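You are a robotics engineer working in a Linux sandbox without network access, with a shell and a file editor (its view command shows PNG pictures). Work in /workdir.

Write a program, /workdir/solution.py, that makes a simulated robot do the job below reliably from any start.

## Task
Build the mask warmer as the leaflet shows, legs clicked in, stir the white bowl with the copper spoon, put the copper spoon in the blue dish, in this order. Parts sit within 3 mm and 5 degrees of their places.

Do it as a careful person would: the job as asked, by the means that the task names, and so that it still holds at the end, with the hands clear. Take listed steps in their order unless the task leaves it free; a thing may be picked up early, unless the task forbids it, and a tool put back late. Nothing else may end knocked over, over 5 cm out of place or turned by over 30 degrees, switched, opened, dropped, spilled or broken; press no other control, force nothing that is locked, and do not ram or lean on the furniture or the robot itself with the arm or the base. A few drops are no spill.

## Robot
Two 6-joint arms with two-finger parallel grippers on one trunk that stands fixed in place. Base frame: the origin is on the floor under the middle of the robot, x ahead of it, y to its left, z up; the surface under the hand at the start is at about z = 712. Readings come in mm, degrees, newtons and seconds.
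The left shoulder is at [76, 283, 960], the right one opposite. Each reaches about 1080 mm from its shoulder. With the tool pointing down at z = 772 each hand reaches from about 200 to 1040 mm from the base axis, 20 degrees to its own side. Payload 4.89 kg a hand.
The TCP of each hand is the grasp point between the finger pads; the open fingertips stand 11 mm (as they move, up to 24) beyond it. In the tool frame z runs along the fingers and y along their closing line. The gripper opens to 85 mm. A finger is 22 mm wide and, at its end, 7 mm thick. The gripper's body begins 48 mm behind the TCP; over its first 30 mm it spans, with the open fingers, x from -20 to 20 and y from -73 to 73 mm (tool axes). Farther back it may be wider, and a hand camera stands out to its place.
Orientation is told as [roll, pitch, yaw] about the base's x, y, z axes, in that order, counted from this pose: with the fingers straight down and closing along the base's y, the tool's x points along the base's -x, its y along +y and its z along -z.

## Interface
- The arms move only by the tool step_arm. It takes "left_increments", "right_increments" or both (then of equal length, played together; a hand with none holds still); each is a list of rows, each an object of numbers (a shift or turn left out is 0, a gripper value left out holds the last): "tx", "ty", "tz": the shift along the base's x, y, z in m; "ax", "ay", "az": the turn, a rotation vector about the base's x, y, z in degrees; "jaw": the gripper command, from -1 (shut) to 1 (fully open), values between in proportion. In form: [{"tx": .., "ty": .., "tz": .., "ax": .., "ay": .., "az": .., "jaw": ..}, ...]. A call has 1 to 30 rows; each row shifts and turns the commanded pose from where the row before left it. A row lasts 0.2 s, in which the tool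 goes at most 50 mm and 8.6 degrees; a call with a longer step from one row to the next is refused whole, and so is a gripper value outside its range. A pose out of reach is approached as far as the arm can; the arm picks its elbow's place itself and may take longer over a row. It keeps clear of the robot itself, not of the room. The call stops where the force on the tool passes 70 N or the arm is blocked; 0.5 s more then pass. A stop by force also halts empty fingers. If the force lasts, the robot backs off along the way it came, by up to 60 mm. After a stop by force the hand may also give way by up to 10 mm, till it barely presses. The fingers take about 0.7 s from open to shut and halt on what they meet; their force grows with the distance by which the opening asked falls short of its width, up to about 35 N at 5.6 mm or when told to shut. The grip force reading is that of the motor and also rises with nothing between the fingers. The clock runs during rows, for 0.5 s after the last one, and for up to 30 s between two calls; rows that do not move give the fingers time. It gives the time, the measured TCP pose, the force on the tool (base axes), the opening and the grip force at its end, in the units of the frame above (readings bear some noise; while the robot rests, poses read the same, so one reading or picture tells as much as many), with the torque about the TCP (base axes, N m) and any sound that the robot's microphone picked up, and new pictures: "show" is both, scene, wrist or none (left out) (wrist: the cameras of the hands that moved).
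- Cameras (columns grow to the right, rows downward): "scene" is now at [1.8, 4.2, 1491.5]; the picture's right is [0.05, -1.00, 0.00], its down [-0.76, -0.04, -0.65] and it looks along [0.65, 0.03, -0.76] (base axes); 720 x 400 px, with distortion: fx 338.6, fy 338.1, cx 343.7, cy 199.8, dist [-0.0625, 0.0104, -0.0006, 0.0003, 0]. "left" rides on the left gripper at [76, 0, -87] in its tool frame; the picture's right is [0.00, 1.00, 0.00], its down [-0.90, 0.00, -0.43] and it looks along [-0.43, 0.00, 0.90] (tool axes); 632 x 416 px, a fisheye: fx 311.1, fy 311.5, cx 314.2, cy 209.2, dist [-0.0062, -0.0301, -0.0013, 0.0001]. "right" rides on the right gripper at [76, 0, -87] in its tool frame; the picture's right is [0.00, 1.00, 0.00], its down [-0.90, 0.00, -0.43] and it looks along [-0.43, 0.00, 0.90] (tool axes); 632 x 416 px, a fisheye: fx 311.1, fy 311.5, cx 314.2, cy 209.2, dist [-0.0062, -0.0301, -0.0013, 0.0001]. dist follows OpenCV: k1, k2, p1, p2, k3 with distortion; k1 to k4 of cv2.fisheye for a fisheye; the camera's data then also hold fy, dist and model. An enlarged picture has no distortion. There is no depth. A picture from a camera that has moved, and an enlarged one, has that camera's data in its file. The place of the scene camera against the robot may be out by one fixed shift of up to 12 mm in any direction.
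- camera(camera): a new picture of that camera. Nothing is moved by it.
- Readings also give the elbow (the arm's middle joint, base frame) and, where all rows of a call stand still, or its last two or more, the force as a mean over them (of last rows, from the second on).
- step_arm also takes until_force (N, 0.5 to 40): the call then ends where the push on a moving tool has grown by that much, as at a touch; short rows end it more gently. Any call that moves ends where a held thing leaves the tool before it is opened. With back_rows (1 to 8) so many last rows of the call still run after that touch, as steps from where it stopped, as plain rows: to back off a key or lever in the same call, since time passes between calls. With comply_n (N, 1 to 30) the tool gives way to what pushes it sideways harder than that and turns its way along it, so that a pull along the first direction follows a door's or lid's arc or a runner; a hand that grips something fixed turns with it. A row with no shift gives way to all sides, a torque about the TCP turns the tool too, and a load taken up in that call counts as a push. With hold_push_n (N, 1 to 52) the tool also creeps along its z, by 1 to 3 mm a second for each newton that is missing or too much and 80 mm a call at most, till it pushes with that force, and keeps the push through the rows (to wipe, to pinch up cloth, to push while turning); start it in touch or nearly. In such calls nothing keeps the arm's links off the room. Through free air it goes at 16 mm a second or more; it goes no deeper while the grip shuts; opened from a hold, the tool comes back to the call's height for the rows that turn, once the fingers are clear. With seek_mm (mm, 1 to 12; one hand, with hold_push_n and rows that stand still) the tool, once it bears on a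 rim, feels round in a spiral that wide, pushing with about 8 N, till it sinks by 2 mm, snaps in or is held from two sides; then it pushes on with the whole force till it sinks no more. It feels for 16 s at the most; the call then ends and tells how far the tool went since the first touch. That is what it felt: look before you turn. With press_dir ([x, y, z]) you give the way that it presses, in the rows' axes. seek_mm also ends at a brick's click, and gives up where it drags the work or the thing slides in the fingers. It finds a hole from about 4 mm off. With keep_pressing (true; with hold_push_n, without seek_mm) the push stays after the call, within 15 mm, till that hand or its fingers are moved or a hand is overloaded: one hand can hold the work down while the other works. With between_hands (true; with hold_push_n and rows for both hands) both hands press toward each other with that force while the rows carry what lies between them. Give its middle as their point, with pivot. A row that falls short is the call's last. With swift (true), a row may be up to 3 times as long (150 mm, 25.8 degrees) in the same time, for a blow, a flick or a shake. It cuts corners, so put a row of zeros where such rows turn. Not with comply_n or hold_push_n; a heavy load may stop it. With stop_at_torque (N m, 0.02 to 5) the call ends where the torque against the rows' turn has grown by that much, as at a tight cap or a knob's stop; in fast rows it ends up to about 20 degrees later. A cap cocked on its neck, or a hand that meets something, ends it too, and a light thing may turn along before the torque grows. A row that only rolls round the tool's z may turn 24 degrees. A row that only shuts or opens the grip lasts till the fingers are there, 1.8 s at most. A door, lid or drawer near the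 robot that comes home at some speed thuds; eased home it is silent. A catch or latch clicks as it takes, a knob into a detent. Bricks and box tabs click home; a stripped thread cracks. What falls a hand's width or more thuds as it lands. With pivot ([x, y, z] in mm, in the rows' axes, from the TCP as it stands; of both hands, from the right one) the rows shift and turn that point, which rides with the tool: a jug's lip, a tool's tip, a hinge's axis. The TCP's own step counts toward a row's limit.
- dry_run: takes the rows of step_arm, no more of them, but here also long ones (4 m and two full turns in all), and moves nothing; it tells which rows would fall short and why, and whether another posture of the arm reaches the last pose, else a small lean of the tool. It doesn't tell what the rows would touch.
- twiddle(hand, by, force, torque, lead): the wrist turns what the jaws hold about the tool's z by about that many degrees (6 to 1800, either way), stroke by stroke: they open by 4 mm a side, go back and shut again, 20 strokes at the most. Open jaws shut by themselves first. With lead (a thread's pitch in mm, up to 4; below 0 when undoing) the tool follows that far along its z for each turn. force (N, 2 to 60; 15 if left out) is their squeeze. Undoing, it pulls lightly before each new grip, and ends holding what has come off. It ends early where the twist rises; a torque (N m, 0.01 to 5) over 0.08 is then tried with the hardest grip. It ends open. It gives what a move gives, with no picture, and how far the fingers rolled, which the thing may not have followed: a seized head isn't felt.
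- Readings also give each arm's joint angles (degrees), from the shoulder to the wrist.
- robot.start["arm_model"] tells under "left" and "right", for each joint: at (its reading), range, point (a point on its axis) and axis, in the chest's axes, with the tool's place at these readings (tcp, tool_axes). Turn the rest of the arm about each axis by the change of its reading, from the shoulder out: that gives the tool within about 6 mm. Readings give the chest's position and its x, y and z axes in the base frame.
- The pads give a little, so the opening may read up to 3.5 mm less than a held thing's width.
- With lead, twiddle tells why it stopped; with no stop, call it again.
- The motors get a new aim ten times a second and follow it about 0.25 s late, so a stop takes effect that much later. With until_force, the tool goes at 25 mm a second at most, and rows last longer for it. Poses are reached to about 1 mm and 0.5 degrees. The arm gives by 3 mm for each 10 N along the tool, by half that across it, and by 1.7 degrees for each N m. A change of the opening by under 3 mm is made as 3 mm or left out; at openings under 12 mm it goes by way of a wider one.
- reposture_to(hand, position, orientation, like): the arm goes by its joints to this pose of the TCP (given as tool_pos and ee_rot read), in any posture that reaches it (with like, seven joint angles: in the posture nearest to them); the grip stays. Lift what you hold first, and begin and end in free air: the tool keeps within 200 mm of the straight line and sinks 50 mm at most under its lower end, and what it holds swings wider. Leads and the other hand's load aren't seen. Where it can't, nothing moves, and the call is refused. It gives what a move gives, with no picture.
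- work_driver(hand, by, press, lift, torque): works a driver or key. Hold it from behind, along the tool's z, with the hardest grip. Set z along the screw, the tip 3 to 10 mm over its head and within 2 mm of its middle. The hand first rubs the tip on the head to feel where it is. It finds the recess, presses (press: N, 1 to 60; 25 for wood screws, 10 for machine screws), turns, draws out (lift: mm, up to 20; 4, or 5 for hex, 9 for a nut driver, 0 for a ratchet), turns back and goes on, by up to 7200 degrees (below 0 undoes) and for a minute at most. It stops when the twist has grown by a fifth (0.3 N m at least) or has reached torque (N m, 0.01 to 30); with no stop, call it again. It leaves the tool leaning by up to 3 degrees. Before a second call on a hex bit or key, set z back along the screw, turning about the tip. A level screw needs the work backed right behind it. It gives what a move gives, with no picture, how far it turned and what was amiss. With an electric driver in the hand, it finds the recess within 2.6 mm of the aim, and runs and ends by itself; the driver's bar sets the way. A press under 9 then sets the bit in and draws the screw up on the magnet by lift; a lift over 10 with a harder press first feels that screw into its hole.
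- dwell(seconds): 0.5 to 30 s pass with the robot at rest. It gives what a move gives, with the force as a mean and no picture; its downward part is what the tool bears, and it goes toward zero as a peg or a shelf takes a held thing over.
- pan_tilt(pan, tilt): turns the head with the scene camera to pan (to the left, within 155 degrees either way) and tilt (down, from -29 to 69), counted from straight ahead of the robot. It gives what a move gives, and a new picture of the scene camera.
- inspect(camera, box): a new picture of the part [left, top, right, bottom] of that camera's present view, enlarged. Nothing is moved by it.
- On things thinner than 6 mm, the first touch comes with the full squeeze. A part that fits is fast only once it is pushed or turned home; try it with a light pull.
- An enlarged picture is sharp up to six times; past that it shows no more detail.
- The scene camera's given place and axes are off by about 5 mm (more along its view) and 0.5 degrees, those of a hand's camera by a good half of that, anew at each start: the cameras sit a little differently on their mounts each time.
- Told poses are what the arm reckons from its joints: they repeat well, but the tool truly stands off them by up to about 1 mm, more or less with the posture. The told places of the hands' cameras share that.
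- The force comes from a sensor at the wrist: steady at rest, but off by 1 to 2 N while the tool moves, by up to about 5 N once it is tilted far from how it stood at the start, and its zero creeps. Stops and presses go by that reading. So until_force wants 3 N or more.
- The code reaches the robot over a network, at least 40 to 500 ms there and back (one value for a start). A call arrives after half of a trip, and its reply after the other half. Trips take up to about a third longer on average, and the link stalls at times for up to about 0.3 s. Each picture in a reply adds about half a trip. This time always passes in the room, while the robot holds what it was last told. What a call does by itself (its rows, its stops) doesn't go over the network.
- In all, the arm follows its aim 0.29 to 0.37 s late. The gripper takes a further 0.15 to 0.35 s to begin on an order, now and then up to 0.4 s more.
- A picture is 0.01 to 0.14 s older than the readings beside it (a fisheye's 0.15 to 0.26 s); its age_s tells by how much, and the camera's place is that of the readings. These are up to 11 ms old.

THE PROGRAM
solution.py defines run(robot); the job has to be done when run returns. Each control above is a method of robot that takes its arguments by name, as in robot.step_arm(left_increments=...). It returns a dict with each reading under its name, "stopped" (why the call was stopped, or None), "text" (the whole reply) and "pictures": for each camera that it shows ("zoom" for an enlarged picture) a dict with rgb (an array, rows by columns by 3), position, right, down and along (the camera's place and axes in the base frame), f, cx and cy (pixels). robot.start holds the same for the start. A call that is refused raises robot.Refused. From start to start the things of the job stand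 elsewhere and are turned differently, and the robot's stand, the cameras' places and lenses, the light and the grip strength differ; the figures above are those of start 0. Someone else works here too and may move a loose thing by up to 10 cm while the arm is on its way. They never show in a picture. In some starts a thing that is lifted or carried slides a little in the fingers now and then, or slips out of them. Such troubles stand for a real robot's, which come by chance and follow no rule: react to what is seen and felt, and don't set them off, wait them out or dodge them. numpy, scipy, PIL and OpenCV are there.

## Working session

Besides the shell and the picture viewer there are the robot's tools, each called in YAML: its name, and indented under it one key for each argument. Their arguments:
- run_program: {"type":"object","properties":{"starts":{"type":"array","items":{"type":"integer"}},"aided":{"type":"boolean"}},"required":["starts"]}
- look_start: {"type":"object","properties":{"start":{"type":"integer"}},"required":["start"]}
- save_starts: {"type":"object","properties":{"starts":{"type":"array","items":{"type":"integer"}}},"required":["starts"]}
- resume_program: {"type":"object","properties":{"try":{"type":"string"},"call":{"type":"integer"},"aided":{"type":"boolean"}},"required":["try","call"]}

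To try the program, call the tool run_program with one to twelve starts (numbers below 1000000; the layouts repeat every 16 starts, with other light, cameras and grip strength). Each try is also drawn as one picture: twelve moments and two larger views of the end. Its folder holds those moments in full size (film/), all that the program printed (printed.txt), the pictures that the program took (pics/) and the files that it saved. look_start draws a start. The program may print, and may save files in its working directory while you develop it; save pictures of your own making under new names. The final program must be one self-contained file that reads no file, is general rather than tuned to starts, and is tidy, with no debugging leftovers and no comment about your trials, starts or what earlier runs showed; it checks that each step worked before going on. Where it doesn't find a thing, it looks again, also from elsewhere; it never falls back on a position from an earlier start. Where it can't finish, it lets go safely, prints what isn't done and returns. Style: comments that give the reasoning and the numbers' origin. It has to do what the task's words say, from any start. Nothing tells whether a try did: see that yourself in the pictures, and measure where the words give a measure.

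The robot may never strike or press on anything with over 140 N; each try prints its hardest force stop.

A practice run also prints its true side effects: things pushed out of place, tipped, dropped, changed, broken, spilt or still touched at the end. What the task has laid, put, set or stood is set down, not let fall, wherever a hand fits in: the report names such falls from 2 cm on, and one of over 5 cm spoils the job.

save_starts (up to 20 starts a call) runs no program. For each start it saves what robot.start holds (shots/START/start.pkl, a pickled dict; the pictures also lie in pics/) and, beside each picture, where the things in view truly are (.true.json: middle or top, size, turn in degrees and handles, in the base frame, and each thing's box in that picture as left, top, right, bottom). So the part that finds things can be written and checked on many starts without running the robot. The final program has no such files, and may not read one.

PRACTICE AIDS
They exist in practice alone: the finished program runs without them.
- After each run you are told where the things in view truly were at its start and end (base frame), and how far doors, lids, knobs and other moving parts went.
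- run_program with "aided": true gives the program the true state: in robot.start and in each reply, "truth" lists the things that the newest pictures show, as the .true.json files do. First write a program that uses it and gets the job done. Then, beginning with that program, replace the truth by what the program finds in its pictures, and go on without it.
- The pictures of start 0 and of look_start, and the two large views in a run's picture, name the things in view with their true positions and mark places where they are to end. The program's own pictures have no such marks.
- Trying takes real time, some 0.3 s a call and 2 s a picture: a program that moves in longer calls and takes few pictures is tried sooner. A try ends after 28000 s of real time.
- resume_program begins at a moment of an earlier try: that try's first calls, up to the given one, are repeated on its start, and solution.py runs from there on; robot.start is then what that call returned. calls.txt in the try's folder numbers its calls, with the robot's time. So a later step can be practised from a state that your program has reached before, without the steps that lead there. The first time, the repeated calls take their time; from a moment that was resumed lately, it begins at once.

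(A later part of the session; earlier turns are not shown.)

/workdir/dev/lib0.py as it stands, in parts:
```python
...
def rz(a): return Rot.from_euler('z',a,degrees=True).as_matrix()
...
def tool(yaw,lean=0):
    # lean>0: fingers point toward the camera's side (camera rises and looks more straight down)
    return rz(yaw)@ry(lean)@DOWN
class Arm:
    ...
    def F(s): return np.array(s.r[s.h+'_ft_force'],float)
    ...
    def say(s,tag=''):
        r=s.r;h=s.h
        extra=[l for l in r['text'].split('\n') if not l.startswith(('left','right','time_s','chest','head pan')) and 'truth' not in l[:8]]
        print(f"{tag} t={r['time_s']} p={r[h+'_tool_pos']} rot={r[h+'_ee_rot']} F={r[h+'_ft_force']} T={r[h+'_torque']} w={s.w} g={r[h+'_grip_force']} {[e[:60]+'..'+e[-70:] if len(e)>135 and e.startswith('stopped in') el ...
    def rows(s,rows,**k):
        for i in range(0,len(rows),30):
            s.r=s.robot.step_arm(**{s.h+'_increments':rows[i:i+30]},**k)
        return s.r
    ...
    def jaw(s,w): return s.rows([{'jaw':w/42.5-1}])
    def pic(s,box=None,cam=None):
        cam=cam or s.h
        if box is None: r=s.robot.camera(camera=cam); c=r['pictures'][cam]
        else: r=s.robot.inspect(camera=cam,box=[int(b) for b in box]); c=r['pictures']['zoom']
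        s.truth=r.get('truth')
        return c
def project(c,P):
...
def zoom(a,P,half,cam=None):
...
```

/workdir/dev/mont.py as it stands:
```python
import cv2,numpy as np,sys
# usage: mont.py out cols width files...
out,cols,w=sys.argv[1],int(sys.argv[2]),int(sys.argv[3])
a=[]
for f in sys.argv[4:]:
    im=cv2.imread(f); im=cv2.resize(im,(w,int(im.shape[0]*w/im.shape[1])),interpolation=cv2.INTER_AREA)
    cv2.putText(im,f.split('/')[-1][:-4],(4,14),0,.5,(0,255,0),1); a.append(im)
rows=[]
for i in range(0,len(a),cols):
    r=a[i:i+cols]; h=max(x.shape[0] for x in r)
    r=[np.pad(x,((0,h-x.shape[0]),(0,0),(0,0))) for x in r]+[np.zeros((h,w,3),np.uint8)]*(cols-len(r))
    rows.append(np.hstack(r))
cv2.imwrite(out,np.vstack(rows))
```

View /tmp/a.png

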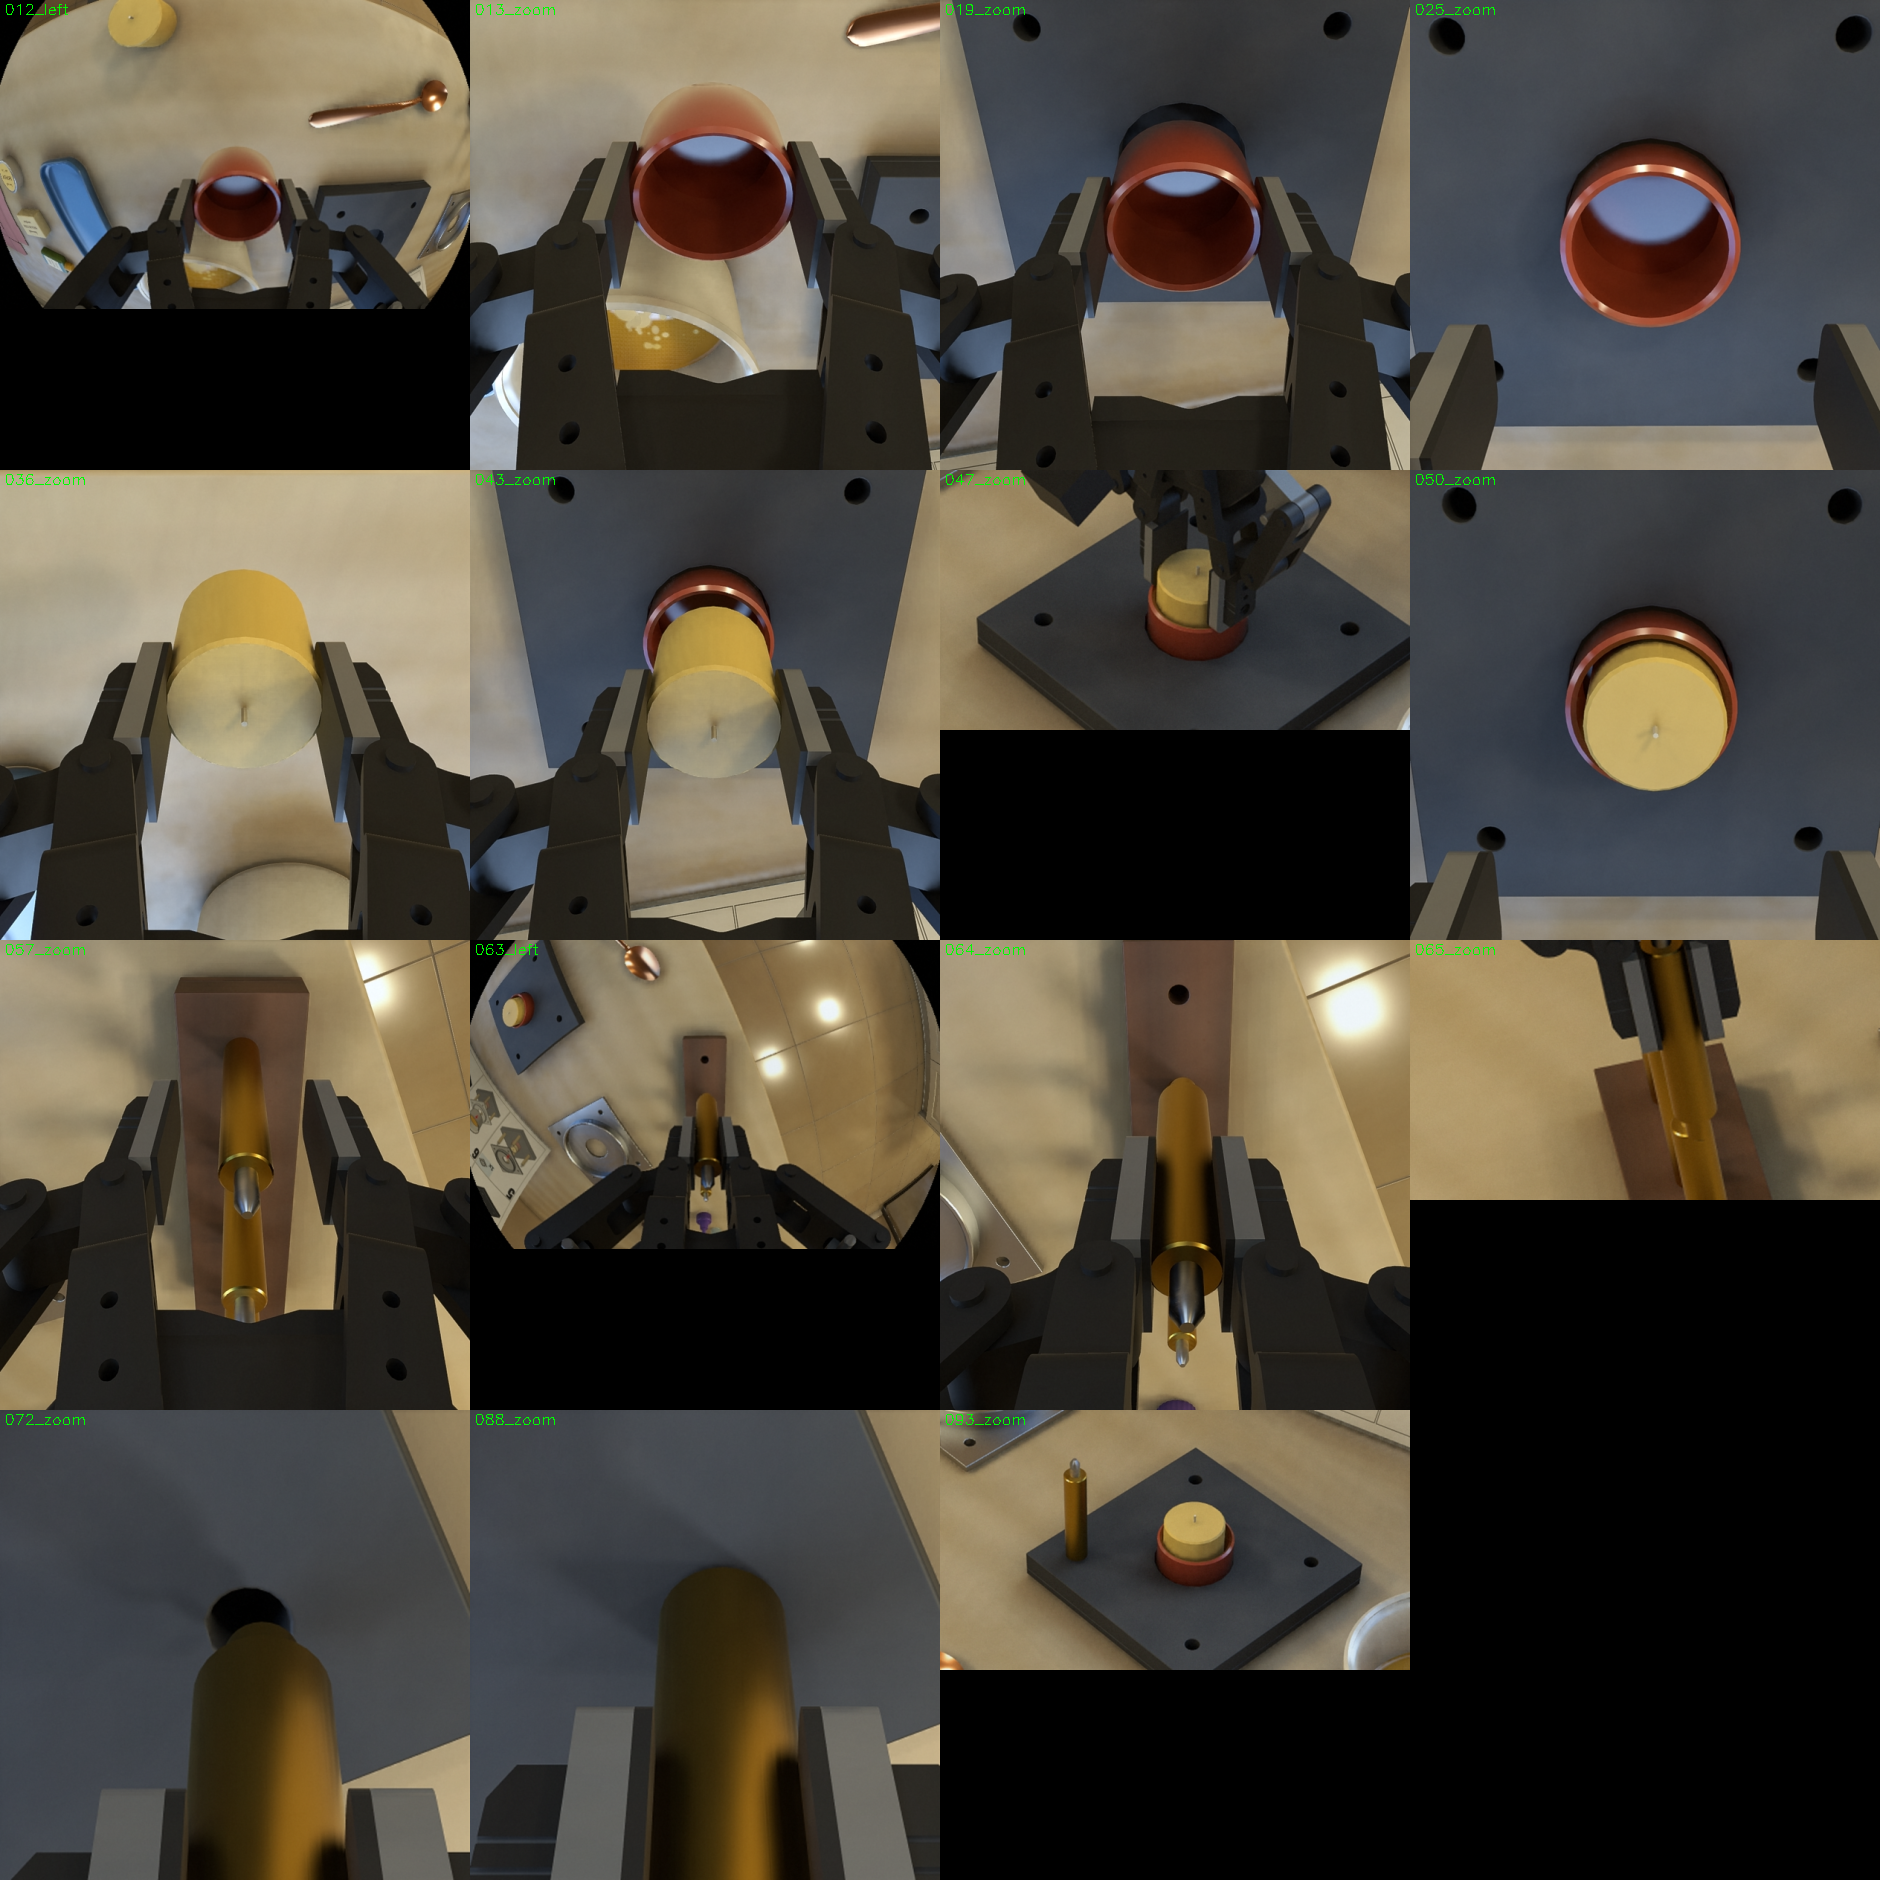

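```bash
cd /workdir/dev; cat >> lib0.py <<'E'
class Arm2(Arm):
    def __init__(s,*a,**k):
        super().__init__(*a,**k); s.cp=s.p; s.cR=s.R
    def go(s,p=None,R=None,step=35,turn=7,jaw=None,**k):
        p=s.cp if p is None else np.array(p,float); R=s.cR if R is None else R
        d=p-s.cp; w=Rot.from_matrix(R@s.cR.T).as_rotvec(degrees=True)
        n=int(max(1,np.ceil(np.linalg.norm(d)/step),np.ceil(np.linalg.norm(w)/turn)))
        row=dict(zip(['tx','ty','tz','ax','ay','az'],map(float,np.r_[d/n/1000,w/n])))
        if jaw is not None: row['jaw']=jaw/42.5-1
        s.rows([row]*n,**k)
        if s.r['stopped']:
            f=np.clip((s.p-s.cp)@d/max(d@d,1e-9),0,1); s.cR=Rot.from_rotvec(w*f,degrees=True).as_matrix()@s.cR; s.cp=s.cp+f*d
        else: s.cp,s.cR=p,R
    def by(s,dz,**k): s.go(s.cp+[0,0,dz],**k)
    def still(s,t): s.rows([{},{},{}]); s.say(t)
Z=np.array([0,0,1.])
E
cat > e3.py <<'E'
def run(robot):
    a=Arm2(robot); a.scene=robot.start['pictures']['scene']
    b=Arm2(robot,'right'); b.go([450,-520,1100]); a.r=b.r
    B=np.array([768,-4,0.])
    legs=[(761,264),(807.7,282),(854.3,300),(901,318)]
    holes=[(73.5,0),(0,-73.5),(0,73.5),(-73.5,0)]
    for i in range(4):
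        C=np.r_[legs[i],0]; H=B+np.r_[holes[i],0]
        R=tool(-10,-10 if i<2 else 0); tipoff=R[:,2]*12
        a.go(C+860*Z-tipoff,R,jaw=34); a.go(C+780*Z-tipoff,R,step=20); a.jaw(0); a.say('leg held')
        a.by(25,step=8); a.by(85); a.still('up')
        if i==1: H=H+[1.5,0,0]
        if i==2: H=H+[0,2.5,0]
        if i==3: H=H+[-1,-1,0]
        a.go(H+890*Z-tipoff,R); a.go(H+796*Z-tipoff,R); a.say('over')
        a.by(-20,step=2,until_force=5); a.say('touch')
        if i in(0,3):
            for k in range(10):
                a.by(-1.5); a.say('push')
                if a.F[2]>38 or 'click' in a.r['text']: break
            a.by(2); a.say('ease')
            a.by(2); a.say('ease')
            for k in range(3): a.by(1.5); a.say('pull')
        else:
            a.rows([{}]*5,hold_push_n=30,seek_mm=4,press_dir=[0,0,-1]); a.say('seek')
            a.still('after')
            a.cp=a.p
        a.jaw(30); a.by(110); a.say('left')
    zoom(a,B+770*Z,90,'scene')
    # plate: pinch at the ring's side, lean -20
    Pc=np.array([963,151,0.]); yaw=-10; R=tool(yaw,-20); y=R[:,1]
    G=Pc-55.5*y
    tipc=lambda R:R@[11,0,24]
    a.go(G+860*Z-R[:,2]*20,R,jaw=24); a.go(G+735*Z-R[:,2]*16,R); a.say('above ring')
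    a.by(-20,step=2,until_force=3); a.say('floor'); a.by(1.2); a.jaw(0); a.say('plate held'); a.pic(); zoom(a,Pc+720*Z,90,'scene')
    a.by(30,step=5); a.still('lifted'); zoom(a,Pc+750*Z,90,'scene'); a.pic(show=None) if 0 else None
    a.by(75,step=20); a.go(a.cp+B-Pc,step=25); a.still('over pins'); a.pic(); zoom(a,B+810*Z,100,'scene')
    a.by(-30,step=2,until_force=3); a.say('down');zoom(a,B+810*Z,100,'scene')
    a.by(-10,step=2,until_force=8); a.say('down');zoom(a,B+810*Z,100,'scene')
    a.jaw(20); a.by(90); zoom(a,B+810*Z,100,'scene')
    # bowl
    W=np.array([645,-150,0.]); R=tool(-100,0); y=R[:,1]; G=W-57*y
    a.go(G+900*Z,R,jaw=30); a.go(G+780*Z,R); a.jaw(0); a.say('bowl held'); a.pic(); zoom(a,W+750*Z,90,'scene')
    a.by(30,step=5); a.still('lifted'); zoom(a,W+780*Z,90,'scene'); a.pic()
    a.by(100,step=15); a.go(a.cp+B-W,step=15); a.still('over plate'); a.pic(); zoom(a,B+850*Z,100,'scene')
    a.by(-50,step=2,until_force=3); a.say('down'); zoom(a,B+830*Z,100,'scene')
    a.jaw(25); a.by(70); zoom(a,B+830*Z,100,'scene')
E
cat lib0.py e3.py > ../solution.py
```

```text
(no output)
```

run_program:
  starts: [0]

```text
start 0: the program ran to its end; ended at 161 s after 121 calls; force stops 0; side effects: none; picture: runs/006_start0/film.png
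truly, at the start (base frame, mm): red candle cup middle [580.0, -33.0, 727.0], turned 127.0 degrees; beeswax candle middle [462.0, -5.0, 732.0], turned 83.0 degrees; warming plate middle [963.0, 151.0, 721.0], turned 45.0 degrees; white bowl middle [645.0, -150.0, 744.0], turned -42.0 degrees; brass leg middle [901.0, 318.0, 765.0], turned -69.0 degrees; brass leg middle [854.0, 300.0, 765.0], turned -69.0 degrees; brass leg middle [808.0, 282.0, 765.0], turned -69.0 degrees; brass leg middle [761.0, 264.0, 765.0], turned -69.0 degrees; copper spoon middle [648.0, 102.0, 720.0], turned 61.0 degrees; blue dish top [537.0, -240.0, 715.0], turned -39.0 degrees; blue dish middle [537.0, -240.0, 719.0], turned -39.0 degrees; flat oil bottle middle [512.0, -389.0, 721.0], turned -55.0 degrees; leaflet middle [995.0, -173.0, 845.0], turned -120.0 degrees; warmer base middle [768.0, -4.0, 722.0], turned -135.0 degrees; wrapped shea bar middle [446.0, -333.0, 722.0], turned -127.0 degrees; second window handle middle [803.0, -652.0, 1077.0], turned to 0.0 degrees (shut 0.0, open 90.0)
truly, at the end (base frame, mm): red candle cup middle [580.0, -33.0, 727.0], turned 127.0 degrees; beeswax candle middle [462.0, -5.0, 732.0], turned 83.0 degrees; warming plate middle [768.0, -4.0, 808.0], turned 45.0 degrees; white bowl middle [755.0, -1.0, 843.0], turned -44.0 degrees; brass leg middle [695.0, -3.0, 767.0], turned -62.0 degrees; brass leg middle [768.0, 70.0, 766.0], turned -67.0 degrees; brass leg middle [768.0, -78.0, 766.0], turned -68.0 degrees; copper spoon middle [648.0, 102.0, 720.0], turned 61.0 degrees; blue dish top [537.0, -240.0, 715.0], turned -39.0 degrees; warmer base middle [768.0, -4.0, 722.0], turned -135.0 degrees; leaflet middle [995.0, -173.0, 845.0],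 turned -120.0 degrees; second window handle middle [803.0, -652.0, 1077.0], turned to 0.0 degrees (shut 0.0, open 90.0); pink gift box left front ear middle [407.0, -535.0, 713.0], turned to -0.0 degrees (shut 90.0, open 0.0); blue dish middle [537.0, -240.0, 719.0], turned -39.0 degrees; leg block middle [831.0, 291.0, 722.0], turned -158.0 degrees; flat oil bottle middle [512.0, -389.0, 721.0], turned -55.0 degrees
truly, parts that move: second window handle turns from 0 (shut) to 90 (open) degrees: 0 at the start, 0 to 0 on the way, 0 at the end; pink gift box left front ear turns from 90 (shut) to 0 (open) degrees: -0 at the start, -0 to -0 on the way, -0 at the end; pink gift box inner wall turns from 90 (shut) to 0 (open) degrees: 0 at the start, 0 to 0 on the way, 0 at the end; pink gift box wall top turns from 90 (shut) to 0 (open) degrees: -0 at the start, -0 to -0 on the way, -0 at the end; pink gift box front wall turns from 90 (shut) to 0 (open) degrees: -0 at the start, -0 to -0 on the way, -0 at the end
F=[1.4, 0.8, 7.5] T=[0.09, -0.08, 0.0] w=14.0 g=34.9 []
ease t=108.8 p=[694.1, -5.2, 792.9] rot=[0.3, -0.8, -10.2] F=[1.4, 0.6, 5.8] T=[0.09, -0.12, 0.01] w=14.0 g=34.5 []
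pull t=109.7 p=[694.3, -5.1, 793.0] rot=[0.3, -0.6, -10.2] F=[0.8, 0.1, 2.1] T=[0.08, -0.08, 0.0] w=14.0 g=34.8 []
pull t=110.5 p=[693.9, -5.0, 793.1] rot=[0.3, -0.8, -10.2] F=[2.3, 0.3, -0.7] T=[0.04, -0.17, 0.0] w=14.0 g=35.1 []
pull t=111.4 p=[694.2, -4.9, 794.4] rot=[0.3, -0.6, -10.2] F=[1.1, 0.5, -1.4] T=[-0.02, -0.12, 0.0] w=14.0 g=34.9 []
left t=114.4 p=[693.4, -5.0, 904.6] rot=[0.3, -0.7, -10.2] F=[0.3, -0.2, -1.5] T=[0.02, 0.04, 0.0] w=29.6 g=0.1 []
above ring t=118.2 p=[947.6, 96.8, 749.7] rot=[0.1, -20.5, -10.1] F=[0.4, 1.0, -0.1] T=[-0.16, 0.06, -0.06] w=23.6 g=0.1 []
floor t=119.8 p=[947.6, 96.7, 743.5] rot=[0.1, -20.4, -10.1] F=[0.1, 0.4, 0.2] T=[-0.08, 0.07, -0.02] w=23.6 g=0.2 ["stopped in row 5 (left hand): the force on the tool changed ..ommanded pose now lies on the row's line, as far along as the tool got"]
plate held t=122.0 p=[947.4, 96.7, 744.2] rot=[0.1, -20.5, -10.0] F=[-0.2, 0.4, -0.8] T=[-0.11, -0.03, 0.03] w=4.4 g=32.3 []
lifted t=125.5 p=[947.5, 97.0, 774.4] rot=[0.2, -20.7, -10.1] F=[0.0, 0.7, -3.6] T=[-0.27, 0.03, -0.05] w=4.4 g=32.2 []
over pins t=131.0 p=[752.6, -58.2, 849.3] rot=[0.7, -20.6, -10.3] F=[-0.1, 0.3, -2.5] T=[-0.12, 0.0, -0.04] w=4.4 g=32.1 []
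down t=134.3 p=[752.4, -58.3, 831.6] rot=[0.1, -20.6, -9.9] F=[-0.6, 0.2, -1.6] T=[-0.08, -0.05, 0.02] w=4.0 g=32.1 ["stopped in row 12 (left hand): the force on the tool changed..ommanded pose now lies on the row's line, as far along as the tool got"]
down t=135.9 p=[752.3, -58.7, 830.8] rot=[0.3, -20.8, -10.0] F=[-1.3, 0.4, 0.9] T=[-0.05, -0.16, -0.01] w=4.0 g=32.1 ["stopped in row 5 (left hand): the force on the tool changed ..ommanded pose now lies on the row's line, as far along as the tool got"]
bowl held t=145.1 p=[589.6, -140.3, 781.2] rot=[1.5, -0.4, -99.6] F=[2.0, 0.9, 1.8] T=[-0.06, -0.56, 0.11] w=9.2 g=34.6 []
lifted t=148.6 p=[588.7, -140.6, 809.9] rot=[0.2, -0.6, -99.8] F=[0.0, -0.2, -5.1] T=[0.05, 0.18, 0.0] w=5.6 g=33.9 []
over plate t=155.4 p=[712.2, 4.8, 909.8] rot=[0.4, -0.6, -99.9] F=[-0.9, -0.6, -4.8] T=[0.11, 0.04, 0.01] w=5.6 g=33.8 []
down t=158.1 p=[712.0, 5.0, 895.1] rot=[0.5, -0.6, -99.9] F=[0.0, 0.4, -3.2] T=[-0.03, 0.15, 0.02] w=5.6 g=34.3 ["stopped in row 9 (left hand): the force on the tool changed ..ommanded pose now lies on the row's line, as far along as the tool got"]
```

```bash
cd /workdir; P=runs/006_start0; head -62 $P/printed.txt | cut -c1-290 | sed 's/ T=\[[^]]*\]//; s/ g=[0-9.]*//'; python3 dev/mont.py /tmp/a.png 3 620 $(ls $P/pics/*.png | tail -n +4)
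```

```text
leg held t=10.2 p=[759.3, 264.0, 790.8] rot=[0.0, -10.1, -10.0] F=[0.2, 0.4, -0.4] w=14.0 []
up t=14.2 p=[759.3, 264.0, 900.9] rot=[0.0, -10.1, -10.0] F=[0.6, 0.0, -1.9] w=14.0 []
over t=17.7 p=[839.8, -4.8, 807.6] rot=[0.0, -10.1, -10.1] F=[0.0, 0.2, -0.8] w=14.0 []
touch t=19.6 p=[839.8, -4.5, 799.2] rot=[0.0, -10.0, -10.1] F=[0.0, -0.1, -1.2] w=14.0 ["stopped in row 7 (left hand): the force on the tool changed ..ommanded pose now lies on the row's line, as far along as the tool got"]
push t=20.5 p=[839.6, -4.5, 798.1] rot=[0.0, -10.1, -10.1] F=[-0.2, 0.2, -1.4] w=14.0 []
push t=21.4 p=[839.8, -4.4, 796.9] rot=[0.0, -10.1, -10.1] F=[0.4, 0.0, -0.9] w=14.0 []
push t=22.3 p=[840.0, -4.4, 795.5] rot=[0.0, -10.1, -10.0] F=[-0.1, -0.2, -1.1] w=14.0 []
push t=23.1 p=[839.8, -4.7, 794.3] rot=[0.0, -10.1, -10.0] F=[-0.9, 0.0, -0.6] w=14.0 []
push t=24.0 p=[839.9, -4.6, 792.6] rot=[0.0, -10.1, -10.1] F=[-0.1, 0.7, -1.1] w=14.0 []
push t=24.9 p=[839.7, -4.4, 791.5] rot=[0.0, -10.1, -10.0] F=[-0.1, -0.2, -0.3] w=14.0 []
push t=25.8 p=[839.7, -4.4, 791.4] rot=[0.0, -10.1, -10.0] F=[-0.2, 0.2, 3.2] w=14.0 []
push t=26.6 p=[839.7, -4.5, 791.4] rot=[0.0, -10.1, -10.1] F=[-0.6, 0.3, 4.8] w=14.0 []
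push t=27.5 p=[839.8, -4.5, 791.3] rot=[0.0, -10.2, -10.1] F=[-1.9, 0.9, 8.1] w=14.0 []
push t=28.4 p=[839.8, -4.5, 791.3] rot=[0.0, -10.2, -10.1] F=[-2.1, 1.4, 9.9] w=14.0 []
ease t=29.2 p=[839.8, -4.5, 791.4] rot=[0.0, -10.1, -10.1] F=[-1.4, 0.4, 6.6] w=14.0 []
ease t=30.1 p=[839.8, -4.4, 791.4] rot=[0.0, -10.1, -10.1] F=[-0.7, 0.5, 3.4] w=14.0 []
pull t=31.0 p=[839.8, -4.4, 791.5] rot=[0.0, -10.1, -10.0] F=[0.0, 0.1, 2.1] w=14.0 []
pull t=31.9 p=[839.6, -4.4, 791.8] rot=[0.0, -10.1, -10.1] F=[0.6, 0.0, -1.3] w=14.0 []
pull t=32.8 p=[839.7, -4.2, 793.2] rot=[0.0, -10.1, -10.0] F=[0.1, -0.1, -1.3] w=14.0 []
left t=35.5 p=[839.6, -4.1, 903.0] rot=[0.0, -10.1, -10.0] F=[0.5, -0.2, -1.3] w=29.6 []
leg held t=40.9 p=[805.6, 281.9, 792.7] rot=[0.0, -10.1, -10.0] F=[0.0, 0.6, -0.4] w=14.0 []
up t=44.9 p=[806.0, 282.0, 902.2] rot=[0.0, -10.1, -10.0] F=[0.0, 0.1, -1.7] w=14.0 []
over t=49.1 p=[767.3, -78.0, 808.6] rot=[0.0, -10.1, -10.0] F=[-0.1, -0.2, -0.9] w=14.0 []
touch t=50.8 p=[767.1, -77.4, 802.6] rot=[0.0, -10.0, -10.1] F=[-0.6, 1.1, -0.9] w=14.0 ["stopped in row 6 (left hand): the force on the tool changed ..ommanded pose now lies on the row's line, as far along as the tool got"]
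seek t=54.5 p=[766.2, -78.0, 792.1] rot=[0.2, -10.4, -10.1] F=[-2.2, 1.4, 0.7] w=14.0 ['the left tool went since the first touch: [-1.1, -0.2, -10.2]', 'heard: snap', 'stopped in row 5 (left hand): it sank and bears again, or is held from two sides; the command
after t=55.8 p=[766.2, -78.0, 792.1] rot=[0.2, -10.4, -10.1] F=[-1.3, 1.6, -1.3] w=14.0 []
left t=58.5 p=[766.6, -77.5, 902.0] rot=[0.2, -10.4, -10.1] F=[0.6, 0.7, -0.3] w=29.6 []
leg held t=64.4 p=[854.2, 299.7, 792.3] rot=[0.1, -0.3, -9.9] F=[0.5, -1.0, 0.1] w=14.0 []
up t=68.4 p=[854.4, 300.3, 901.6] rot=[0.2, -0.3, -9.9] F=[-0.3, -0.4, -2.0] w=14.0 []
over t=71.7 p=[768.5, 71.9, 807.8] rot=[0.2, -0.3, -9.9] F=[0.2, -0.2, -1.4] w=14.0 []
touch t=73.4 p=[768.9, 71.6, 803.4] rot=[0.2, -0.3, -9.9] F=[-0.3, -0.3, 0.5] w=14.0 ["stopped in row 5 (left hand): the force on the tool changed ..ommanded pose now lies on the row's line, as far along as the tool got"]
seek t=79.0 p=[767.7, 69.0, 791.5] rot=[0.2, -0.5, -10.2] F=[0.7, 0.6, 0.3] w=14.0 ['the left tool went since the first touch: [-0.9, -2.6, -11.9]', 'heard: snap', 'stopped in row 5 (left hand): it sank and bears again, or is held from two sides; the commanded 
after t=80.3 p=[767.7, 69.0, 791.5] rot=[0.2, -0.5, -10.2] F=[0.1, 0.5, -0.8] w=14.0 []
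left t=83.0 p=[768.1, 69.1, 901.3] rot=[0.2, -0.6, -10.2] F=[0.0, 0.2, -1.0] w=29.6 []
leg held t=88.5 p=[901.4, 318.6, 792.1] rot=[0.2, -0.5, -10.2] F=[-0.2, -0.2, -0.5] w=14.0 []
up t=92.5 p=[901.5, 318.3, 901.2] rot=[0.2, -0.6, -10.2] F=[-0.4, -0.4, -1.8] w=14.0 []
over t=96.6 p=[693.5, -5.4, 806.8] rot=[0.2, -0.5, -10.2] F=[0.4, -0.5, -0.9] w=14.0 []
touch t=98.3 p=[694.2, -5.2, 801.4] rot=[0.2, -0.5, -10.2] F=[-0.3, -0.4, -1.3] w=14.0 ["stopped in row 6 (left hand): the force on the tool changed ..ommanded pose now lies on the row's line, as far along as the tool got"]
push t=99.2 p=[694.1, -5.0, 800.1] rot=[0.2, -0.5, -10.2] F=[-0.6, 0.2, -0.9] w=14.0 []
push t=100.1 p=[694.0, -4.9, 798.6] rot=[0.2, -0.5, -10.2] F=[-0.5, -0.1, -1.6] w=14.0 []
push t=100.9 p=[693.6, -4.8, 797.0] rot=[0.3, -0.8, -10.2] F=[2.2, 0.3, -1.5] w=14.0 []
push t=101.8 p=[693.9, -4.7, 795.5] rot=[0.2, -0.6, -10.2] F=[0.4, -0.2, -1.0] w=14.0 []
push t=102.7 p=[694.0, -4.7, 794.1] rot=[0.2, -0.6, -10.2] F=[1.0, -0.1, -1.4] w=14.0 []
push t=103.6 p=[694.2, -4.8, 793.1] rot=[0.2, -0.6, -10.2] F=[1.3, -0.4, 0.4] w=14.0 []
push t=104.4 p=[694.0, -4.9, 793.0] rot=[0.3, -0.8, -10.2] F=[1.7, 0.4, 3.3] w=14.0 []
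push t=105.3 p=[694.2, -4.9, 792.9] rot=[0.3, -0.6, -10.2] F=[-0.1, 0.2, 6.2] w=14.0 []
push t=106.2 p=[694.1, -5.1, 792.9] rot=[0.3, -0.8, -10.2] F=[0.5, 1.1, 9.3] w=14.0 []
push t=107.1 p=[694.1, -5.2, 792.8] rot=[0.3, -0.8, -10.2] F=[0.1, 1.0, 11.5] w=14.0 []
ease t=107.9 p=[694.1, -5.2, 792.9] rot=[0.3, -0.8, -10.2] F=[1.4, 0.8, 7.5] w=14.0 []
ease t=108.8 p=[694.1, -5.2, 792.9] rot=[0.3, -0.8, -10.2] F=[1.4, 0.6, 5.8] w=14.0 []
pull t=109.7 p=[694.3, -5.1, 793.0] rot=[0.3, -0.6, -10.2] F=[0.8, 0.1, 2.1] w=14.0 []
pull t=110.5 p=[693.9, -5.0, 793.1] rot=[0.3, -0.8, -10.2] F=[2.3, 0.3, -0.7] w=14.0 []
pull t=111.4 p=[694.2, -4.9, 794.4] rot=[0.3, -0.6, -10.2] F=[1.1, 0.5, -1.4] w=14.0 []
left t=114.4 p=[693.4, -5.0, 904.6] rot=[0.3, -0.7, -10.2] F=[0.3, -0.2, -1.5] w=29.6 []
above ring t=118.2 p=[947.6, 96.8, 749.7] rot=[0.1, -20.5, -10.1] F=[0.4, 1.0, -0.1] w=23.6 []
floor t=119.8 p=[947.6, 96.7, 743.5] rot=[0.1, -20.4, -10.1] F=[0.1, 0.4, 0.2] w=23.6 ["stopped in row 5 (left hand): the force on the tool changed ..ommanded pose now lies on the row's line, as far along as the tool got"]
plate held t=122.0 p=[947.4, 96.7, 744.2] rot=[0.1, -20.5, -10.0] F=[-0.2, 0.4, -0.8] w=4.4 []
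lifted t=125.5 p=[947.5, 97.0, 774.4] rot=[0.2, -20.7, -10.1] F=[0.0, 0.7, -3.6] w=4.4 []
over pins t=131.0 p=[752.6, -58.2, 849.3] rot=[0.7, -20.6, -10.3] F=[-0.1, 0.3, -2.5] w=4.4 []
down t=134.3 p=[752.4, -58.3, 831.6] rot=[0.1, -20.6, -9.9] F=[-0.6, 0.2, -1.6] w=4.0 ["stopped in row 12 (left hand): the force on the tool changed..ommanded pose now lies on the row's line, as far along as the tool got"]
down t=135.9 p=[752.3, -58.7, 830.8] rot=[0.3, -20.8, -10.0] F=[-1.3, 0.4, 0.9] w=4.0 ["stopped in row 5 (left hand): the force on the tool changed ..ommanded pose now lies on the row's line, as far along as the tool got"]
bowl held t=145.1 p=[589.6, -140.3, 781.2] rot=[1.5, -0.4, -99.6] F=[2.0, 0.9, 1.8] w=9.2 []
```

View /tmp/a.png

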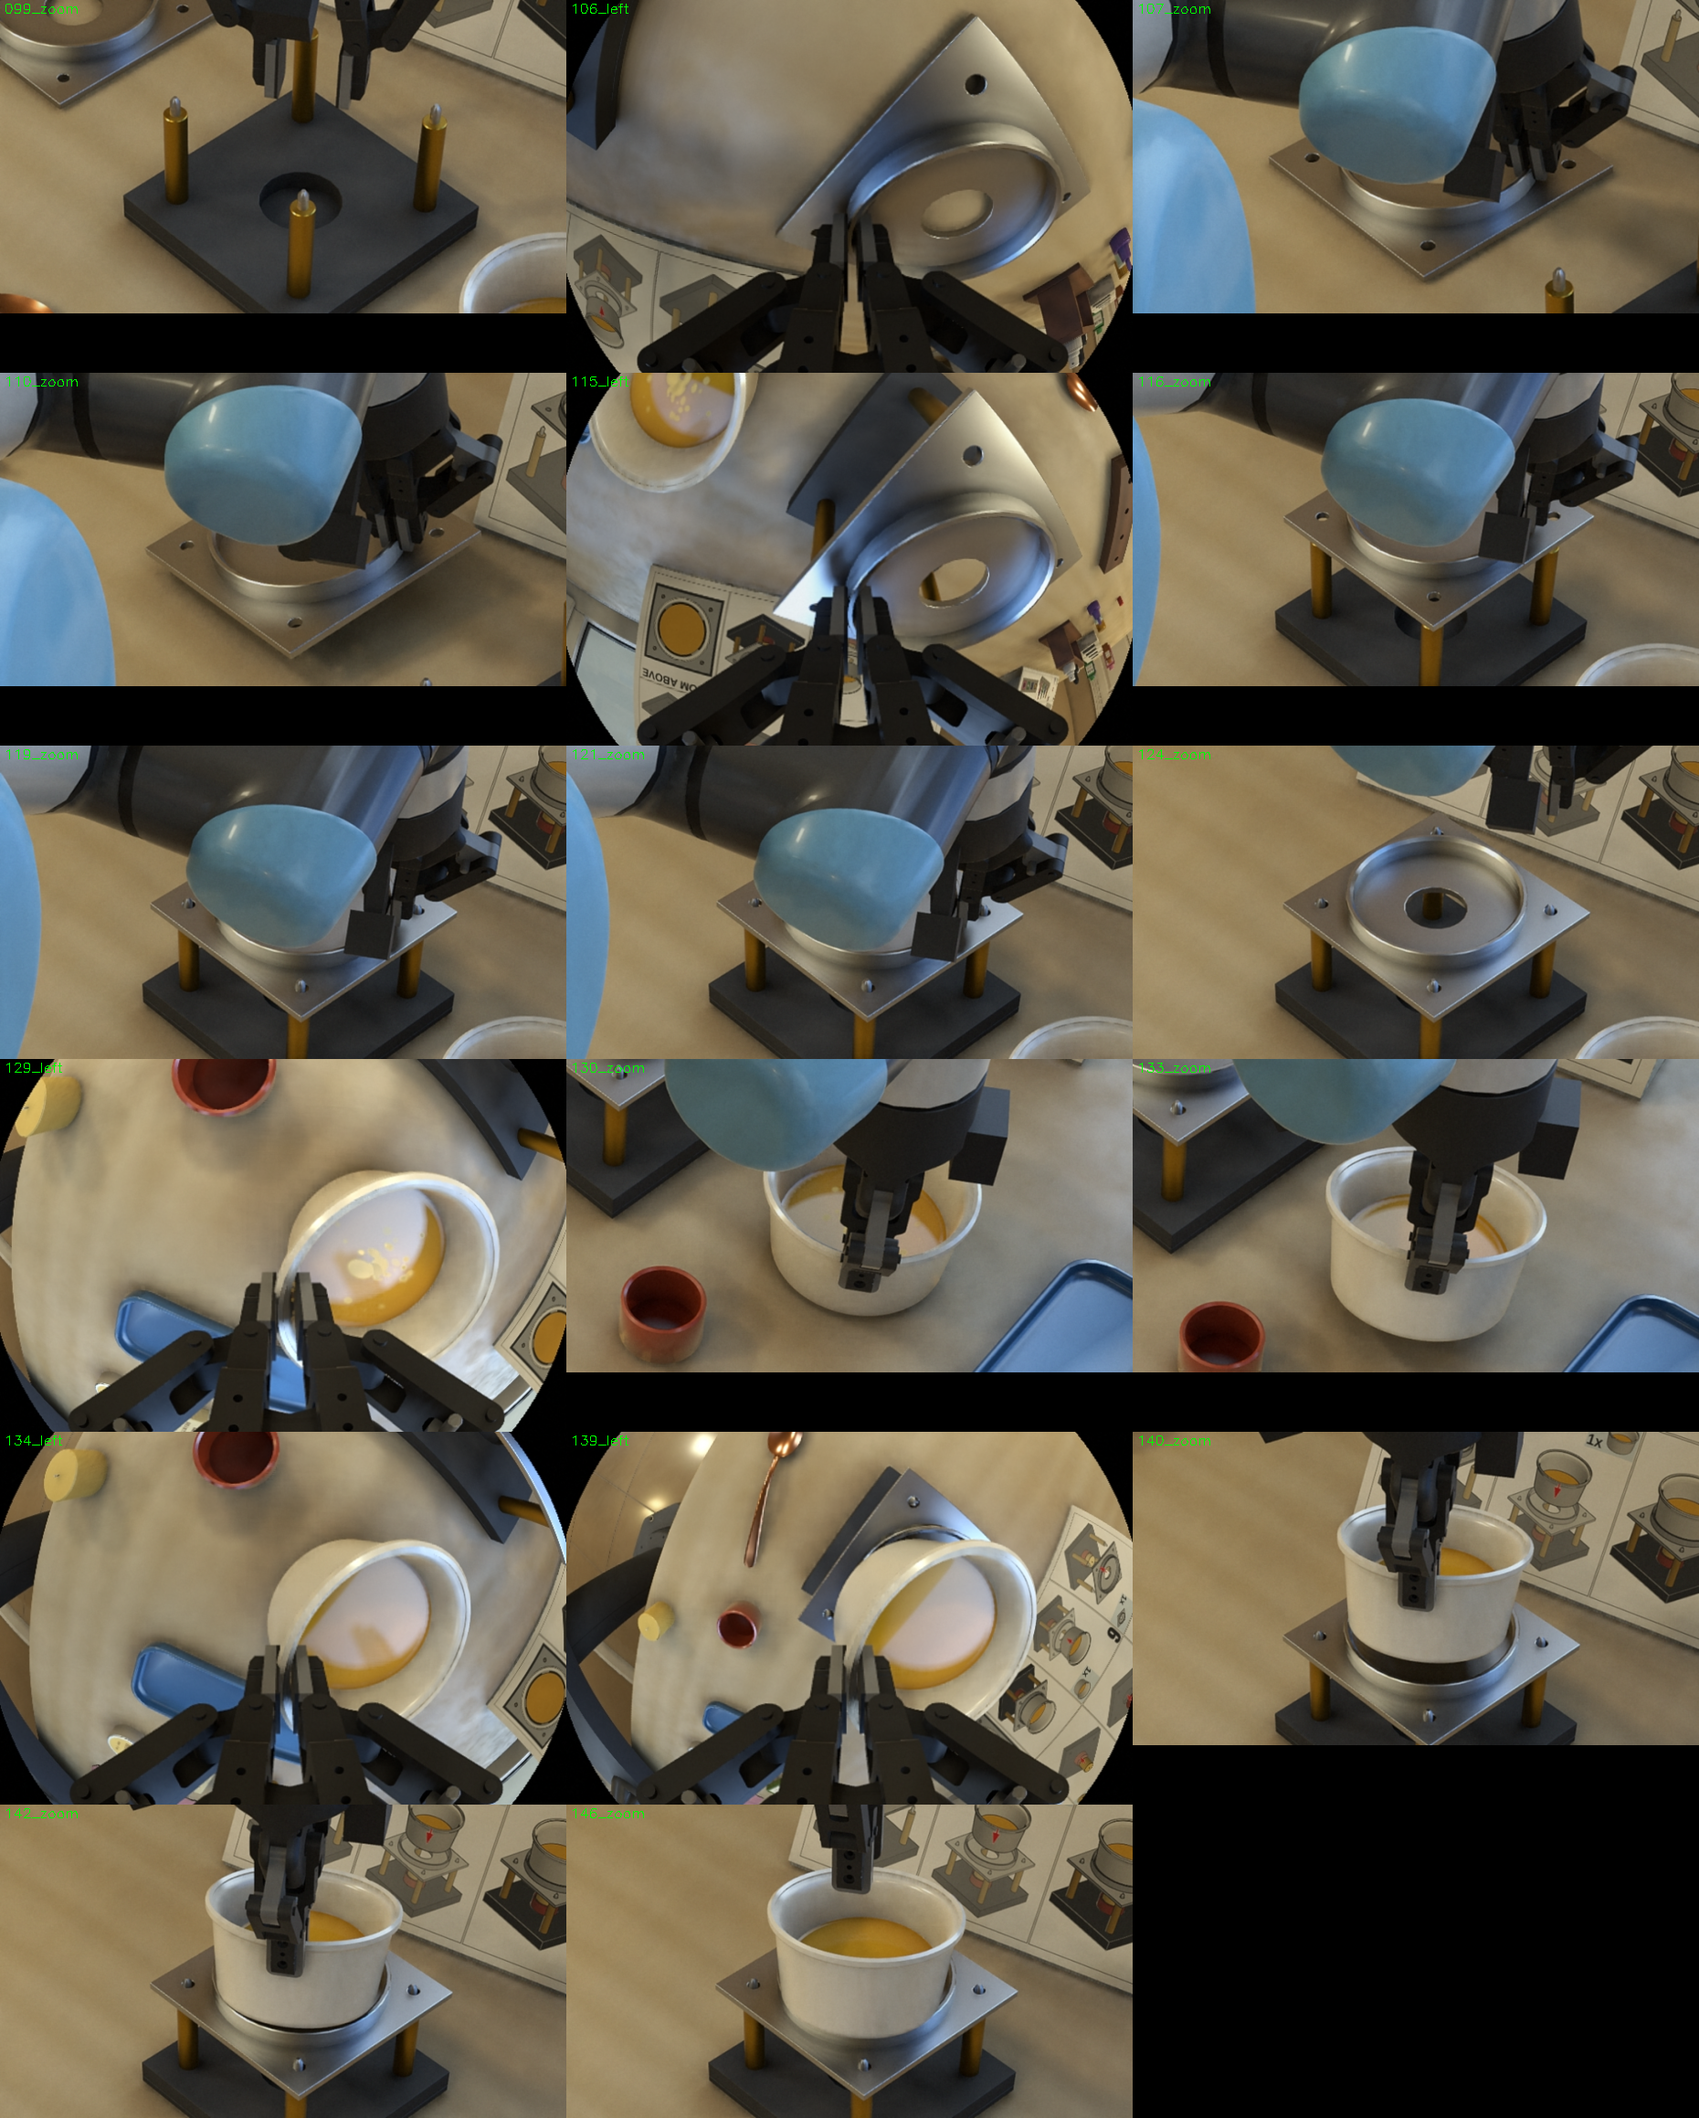

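```bash
cd /workdir/dev
cat > e4.py <<'E'
def run(robot):
    a=Arm2(robot); sc=a.scene=robot.start['pictures']['scene']; log=[]; known={}
    def keep(tag,c):
        for t in a.truth or []:
            if 'centre' in t and 'size' in t and t['name']!='brass leg': known[t['name']]=t
        log.append(dict(tag=tag,pic=c,truth=a.truth,p=a.p,R=a.R,w=a.w))
    b=Arm2(robot,'right'); b.go([330,-620,1150],tool(-30)); a.r=b.r
    a.go([450,540,1150]); a.rows([{},{}])
    keep('scene',a.pic(cam='scene'))
    u=project(sc,np.array([[x,y,712] for x in (270,700,1150) for y in (-520,0,560)]))
    lo=np.clip(u.min(0),0,[720,400]); hi=np.clip(u.max(0),0,[720,400]); m=(lo+hi)/2
    for xs in ((lo[0],m[0]),(m[0],hi[0])):
        for ys in ((lo[1],m[1]),(m[1],hi[1])):
            keep('tile',a.pic([xs[0],ys[0],xs[1],ys[1]],'scene'))
    print(sorted(known))
    def az(P):
        d=np.array(P[:2])-[60,420]; return np.degrees(np.arctan2(d[1],d[0])+np.arcsin(134/np.linalg.norm(d)))
    def look(tag,P,R,dist,half,full=False):
        cam=R@np.array([76,0,-87.]); al=R@np.array([-.37,0,.93]); P=np.array(P,float)
        a.go(P-al*dist-cam,R); a.rows([{},{}])
        if full: keep(tag+'_full',a.pic())
        keep(tag,zoom(a,P,half))
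    c=lambda n,z:np.r_[known[n]['centre'][:2],z]
    B=c('warmer base',732); y=az(B)
    a.go([600,150,980],tool(y))
    out=Rot.from_rotvec(rz(y)@[0,-10,0],degrees=True).as_matrix()
    look('cal',B,out@tool(y-90),250,115)
    look('cal',B,out@tool(y),330,115,True)
    look('cal',B,out@tool(y+90),250,115)
    look('cal',B,out@tool(y+160),250,115)
    a.go(None,tool(y+70))
    P=c('leg block',790); look('legs',P,tool(az(P),-12),200,110,True)
    P=c('warming plate',720); look('plate',P,tool(az(P),-22),300,125,True)
    P=c('copper spoon',720); look('spoon',P,tool(az(P)),280,110,True)
    P=c('red candle cup',742); look('cup',P,tool(az(P)),220,60)
    P=c('beeswax candle',748); look('candle',P,tool(az(P)),220,60)
    P=c('white bowl',776); look('bowl',P,tool(az(P),-12),230,95,True)
    P=c('blue dish',726); look('dish',P,tool(az(P),-12),280,130)
    pickle.dump(log,open('log.pkl','wb'))
E
cat lib0.py e4.py > ../solution.py
```

```text
(no output)
```

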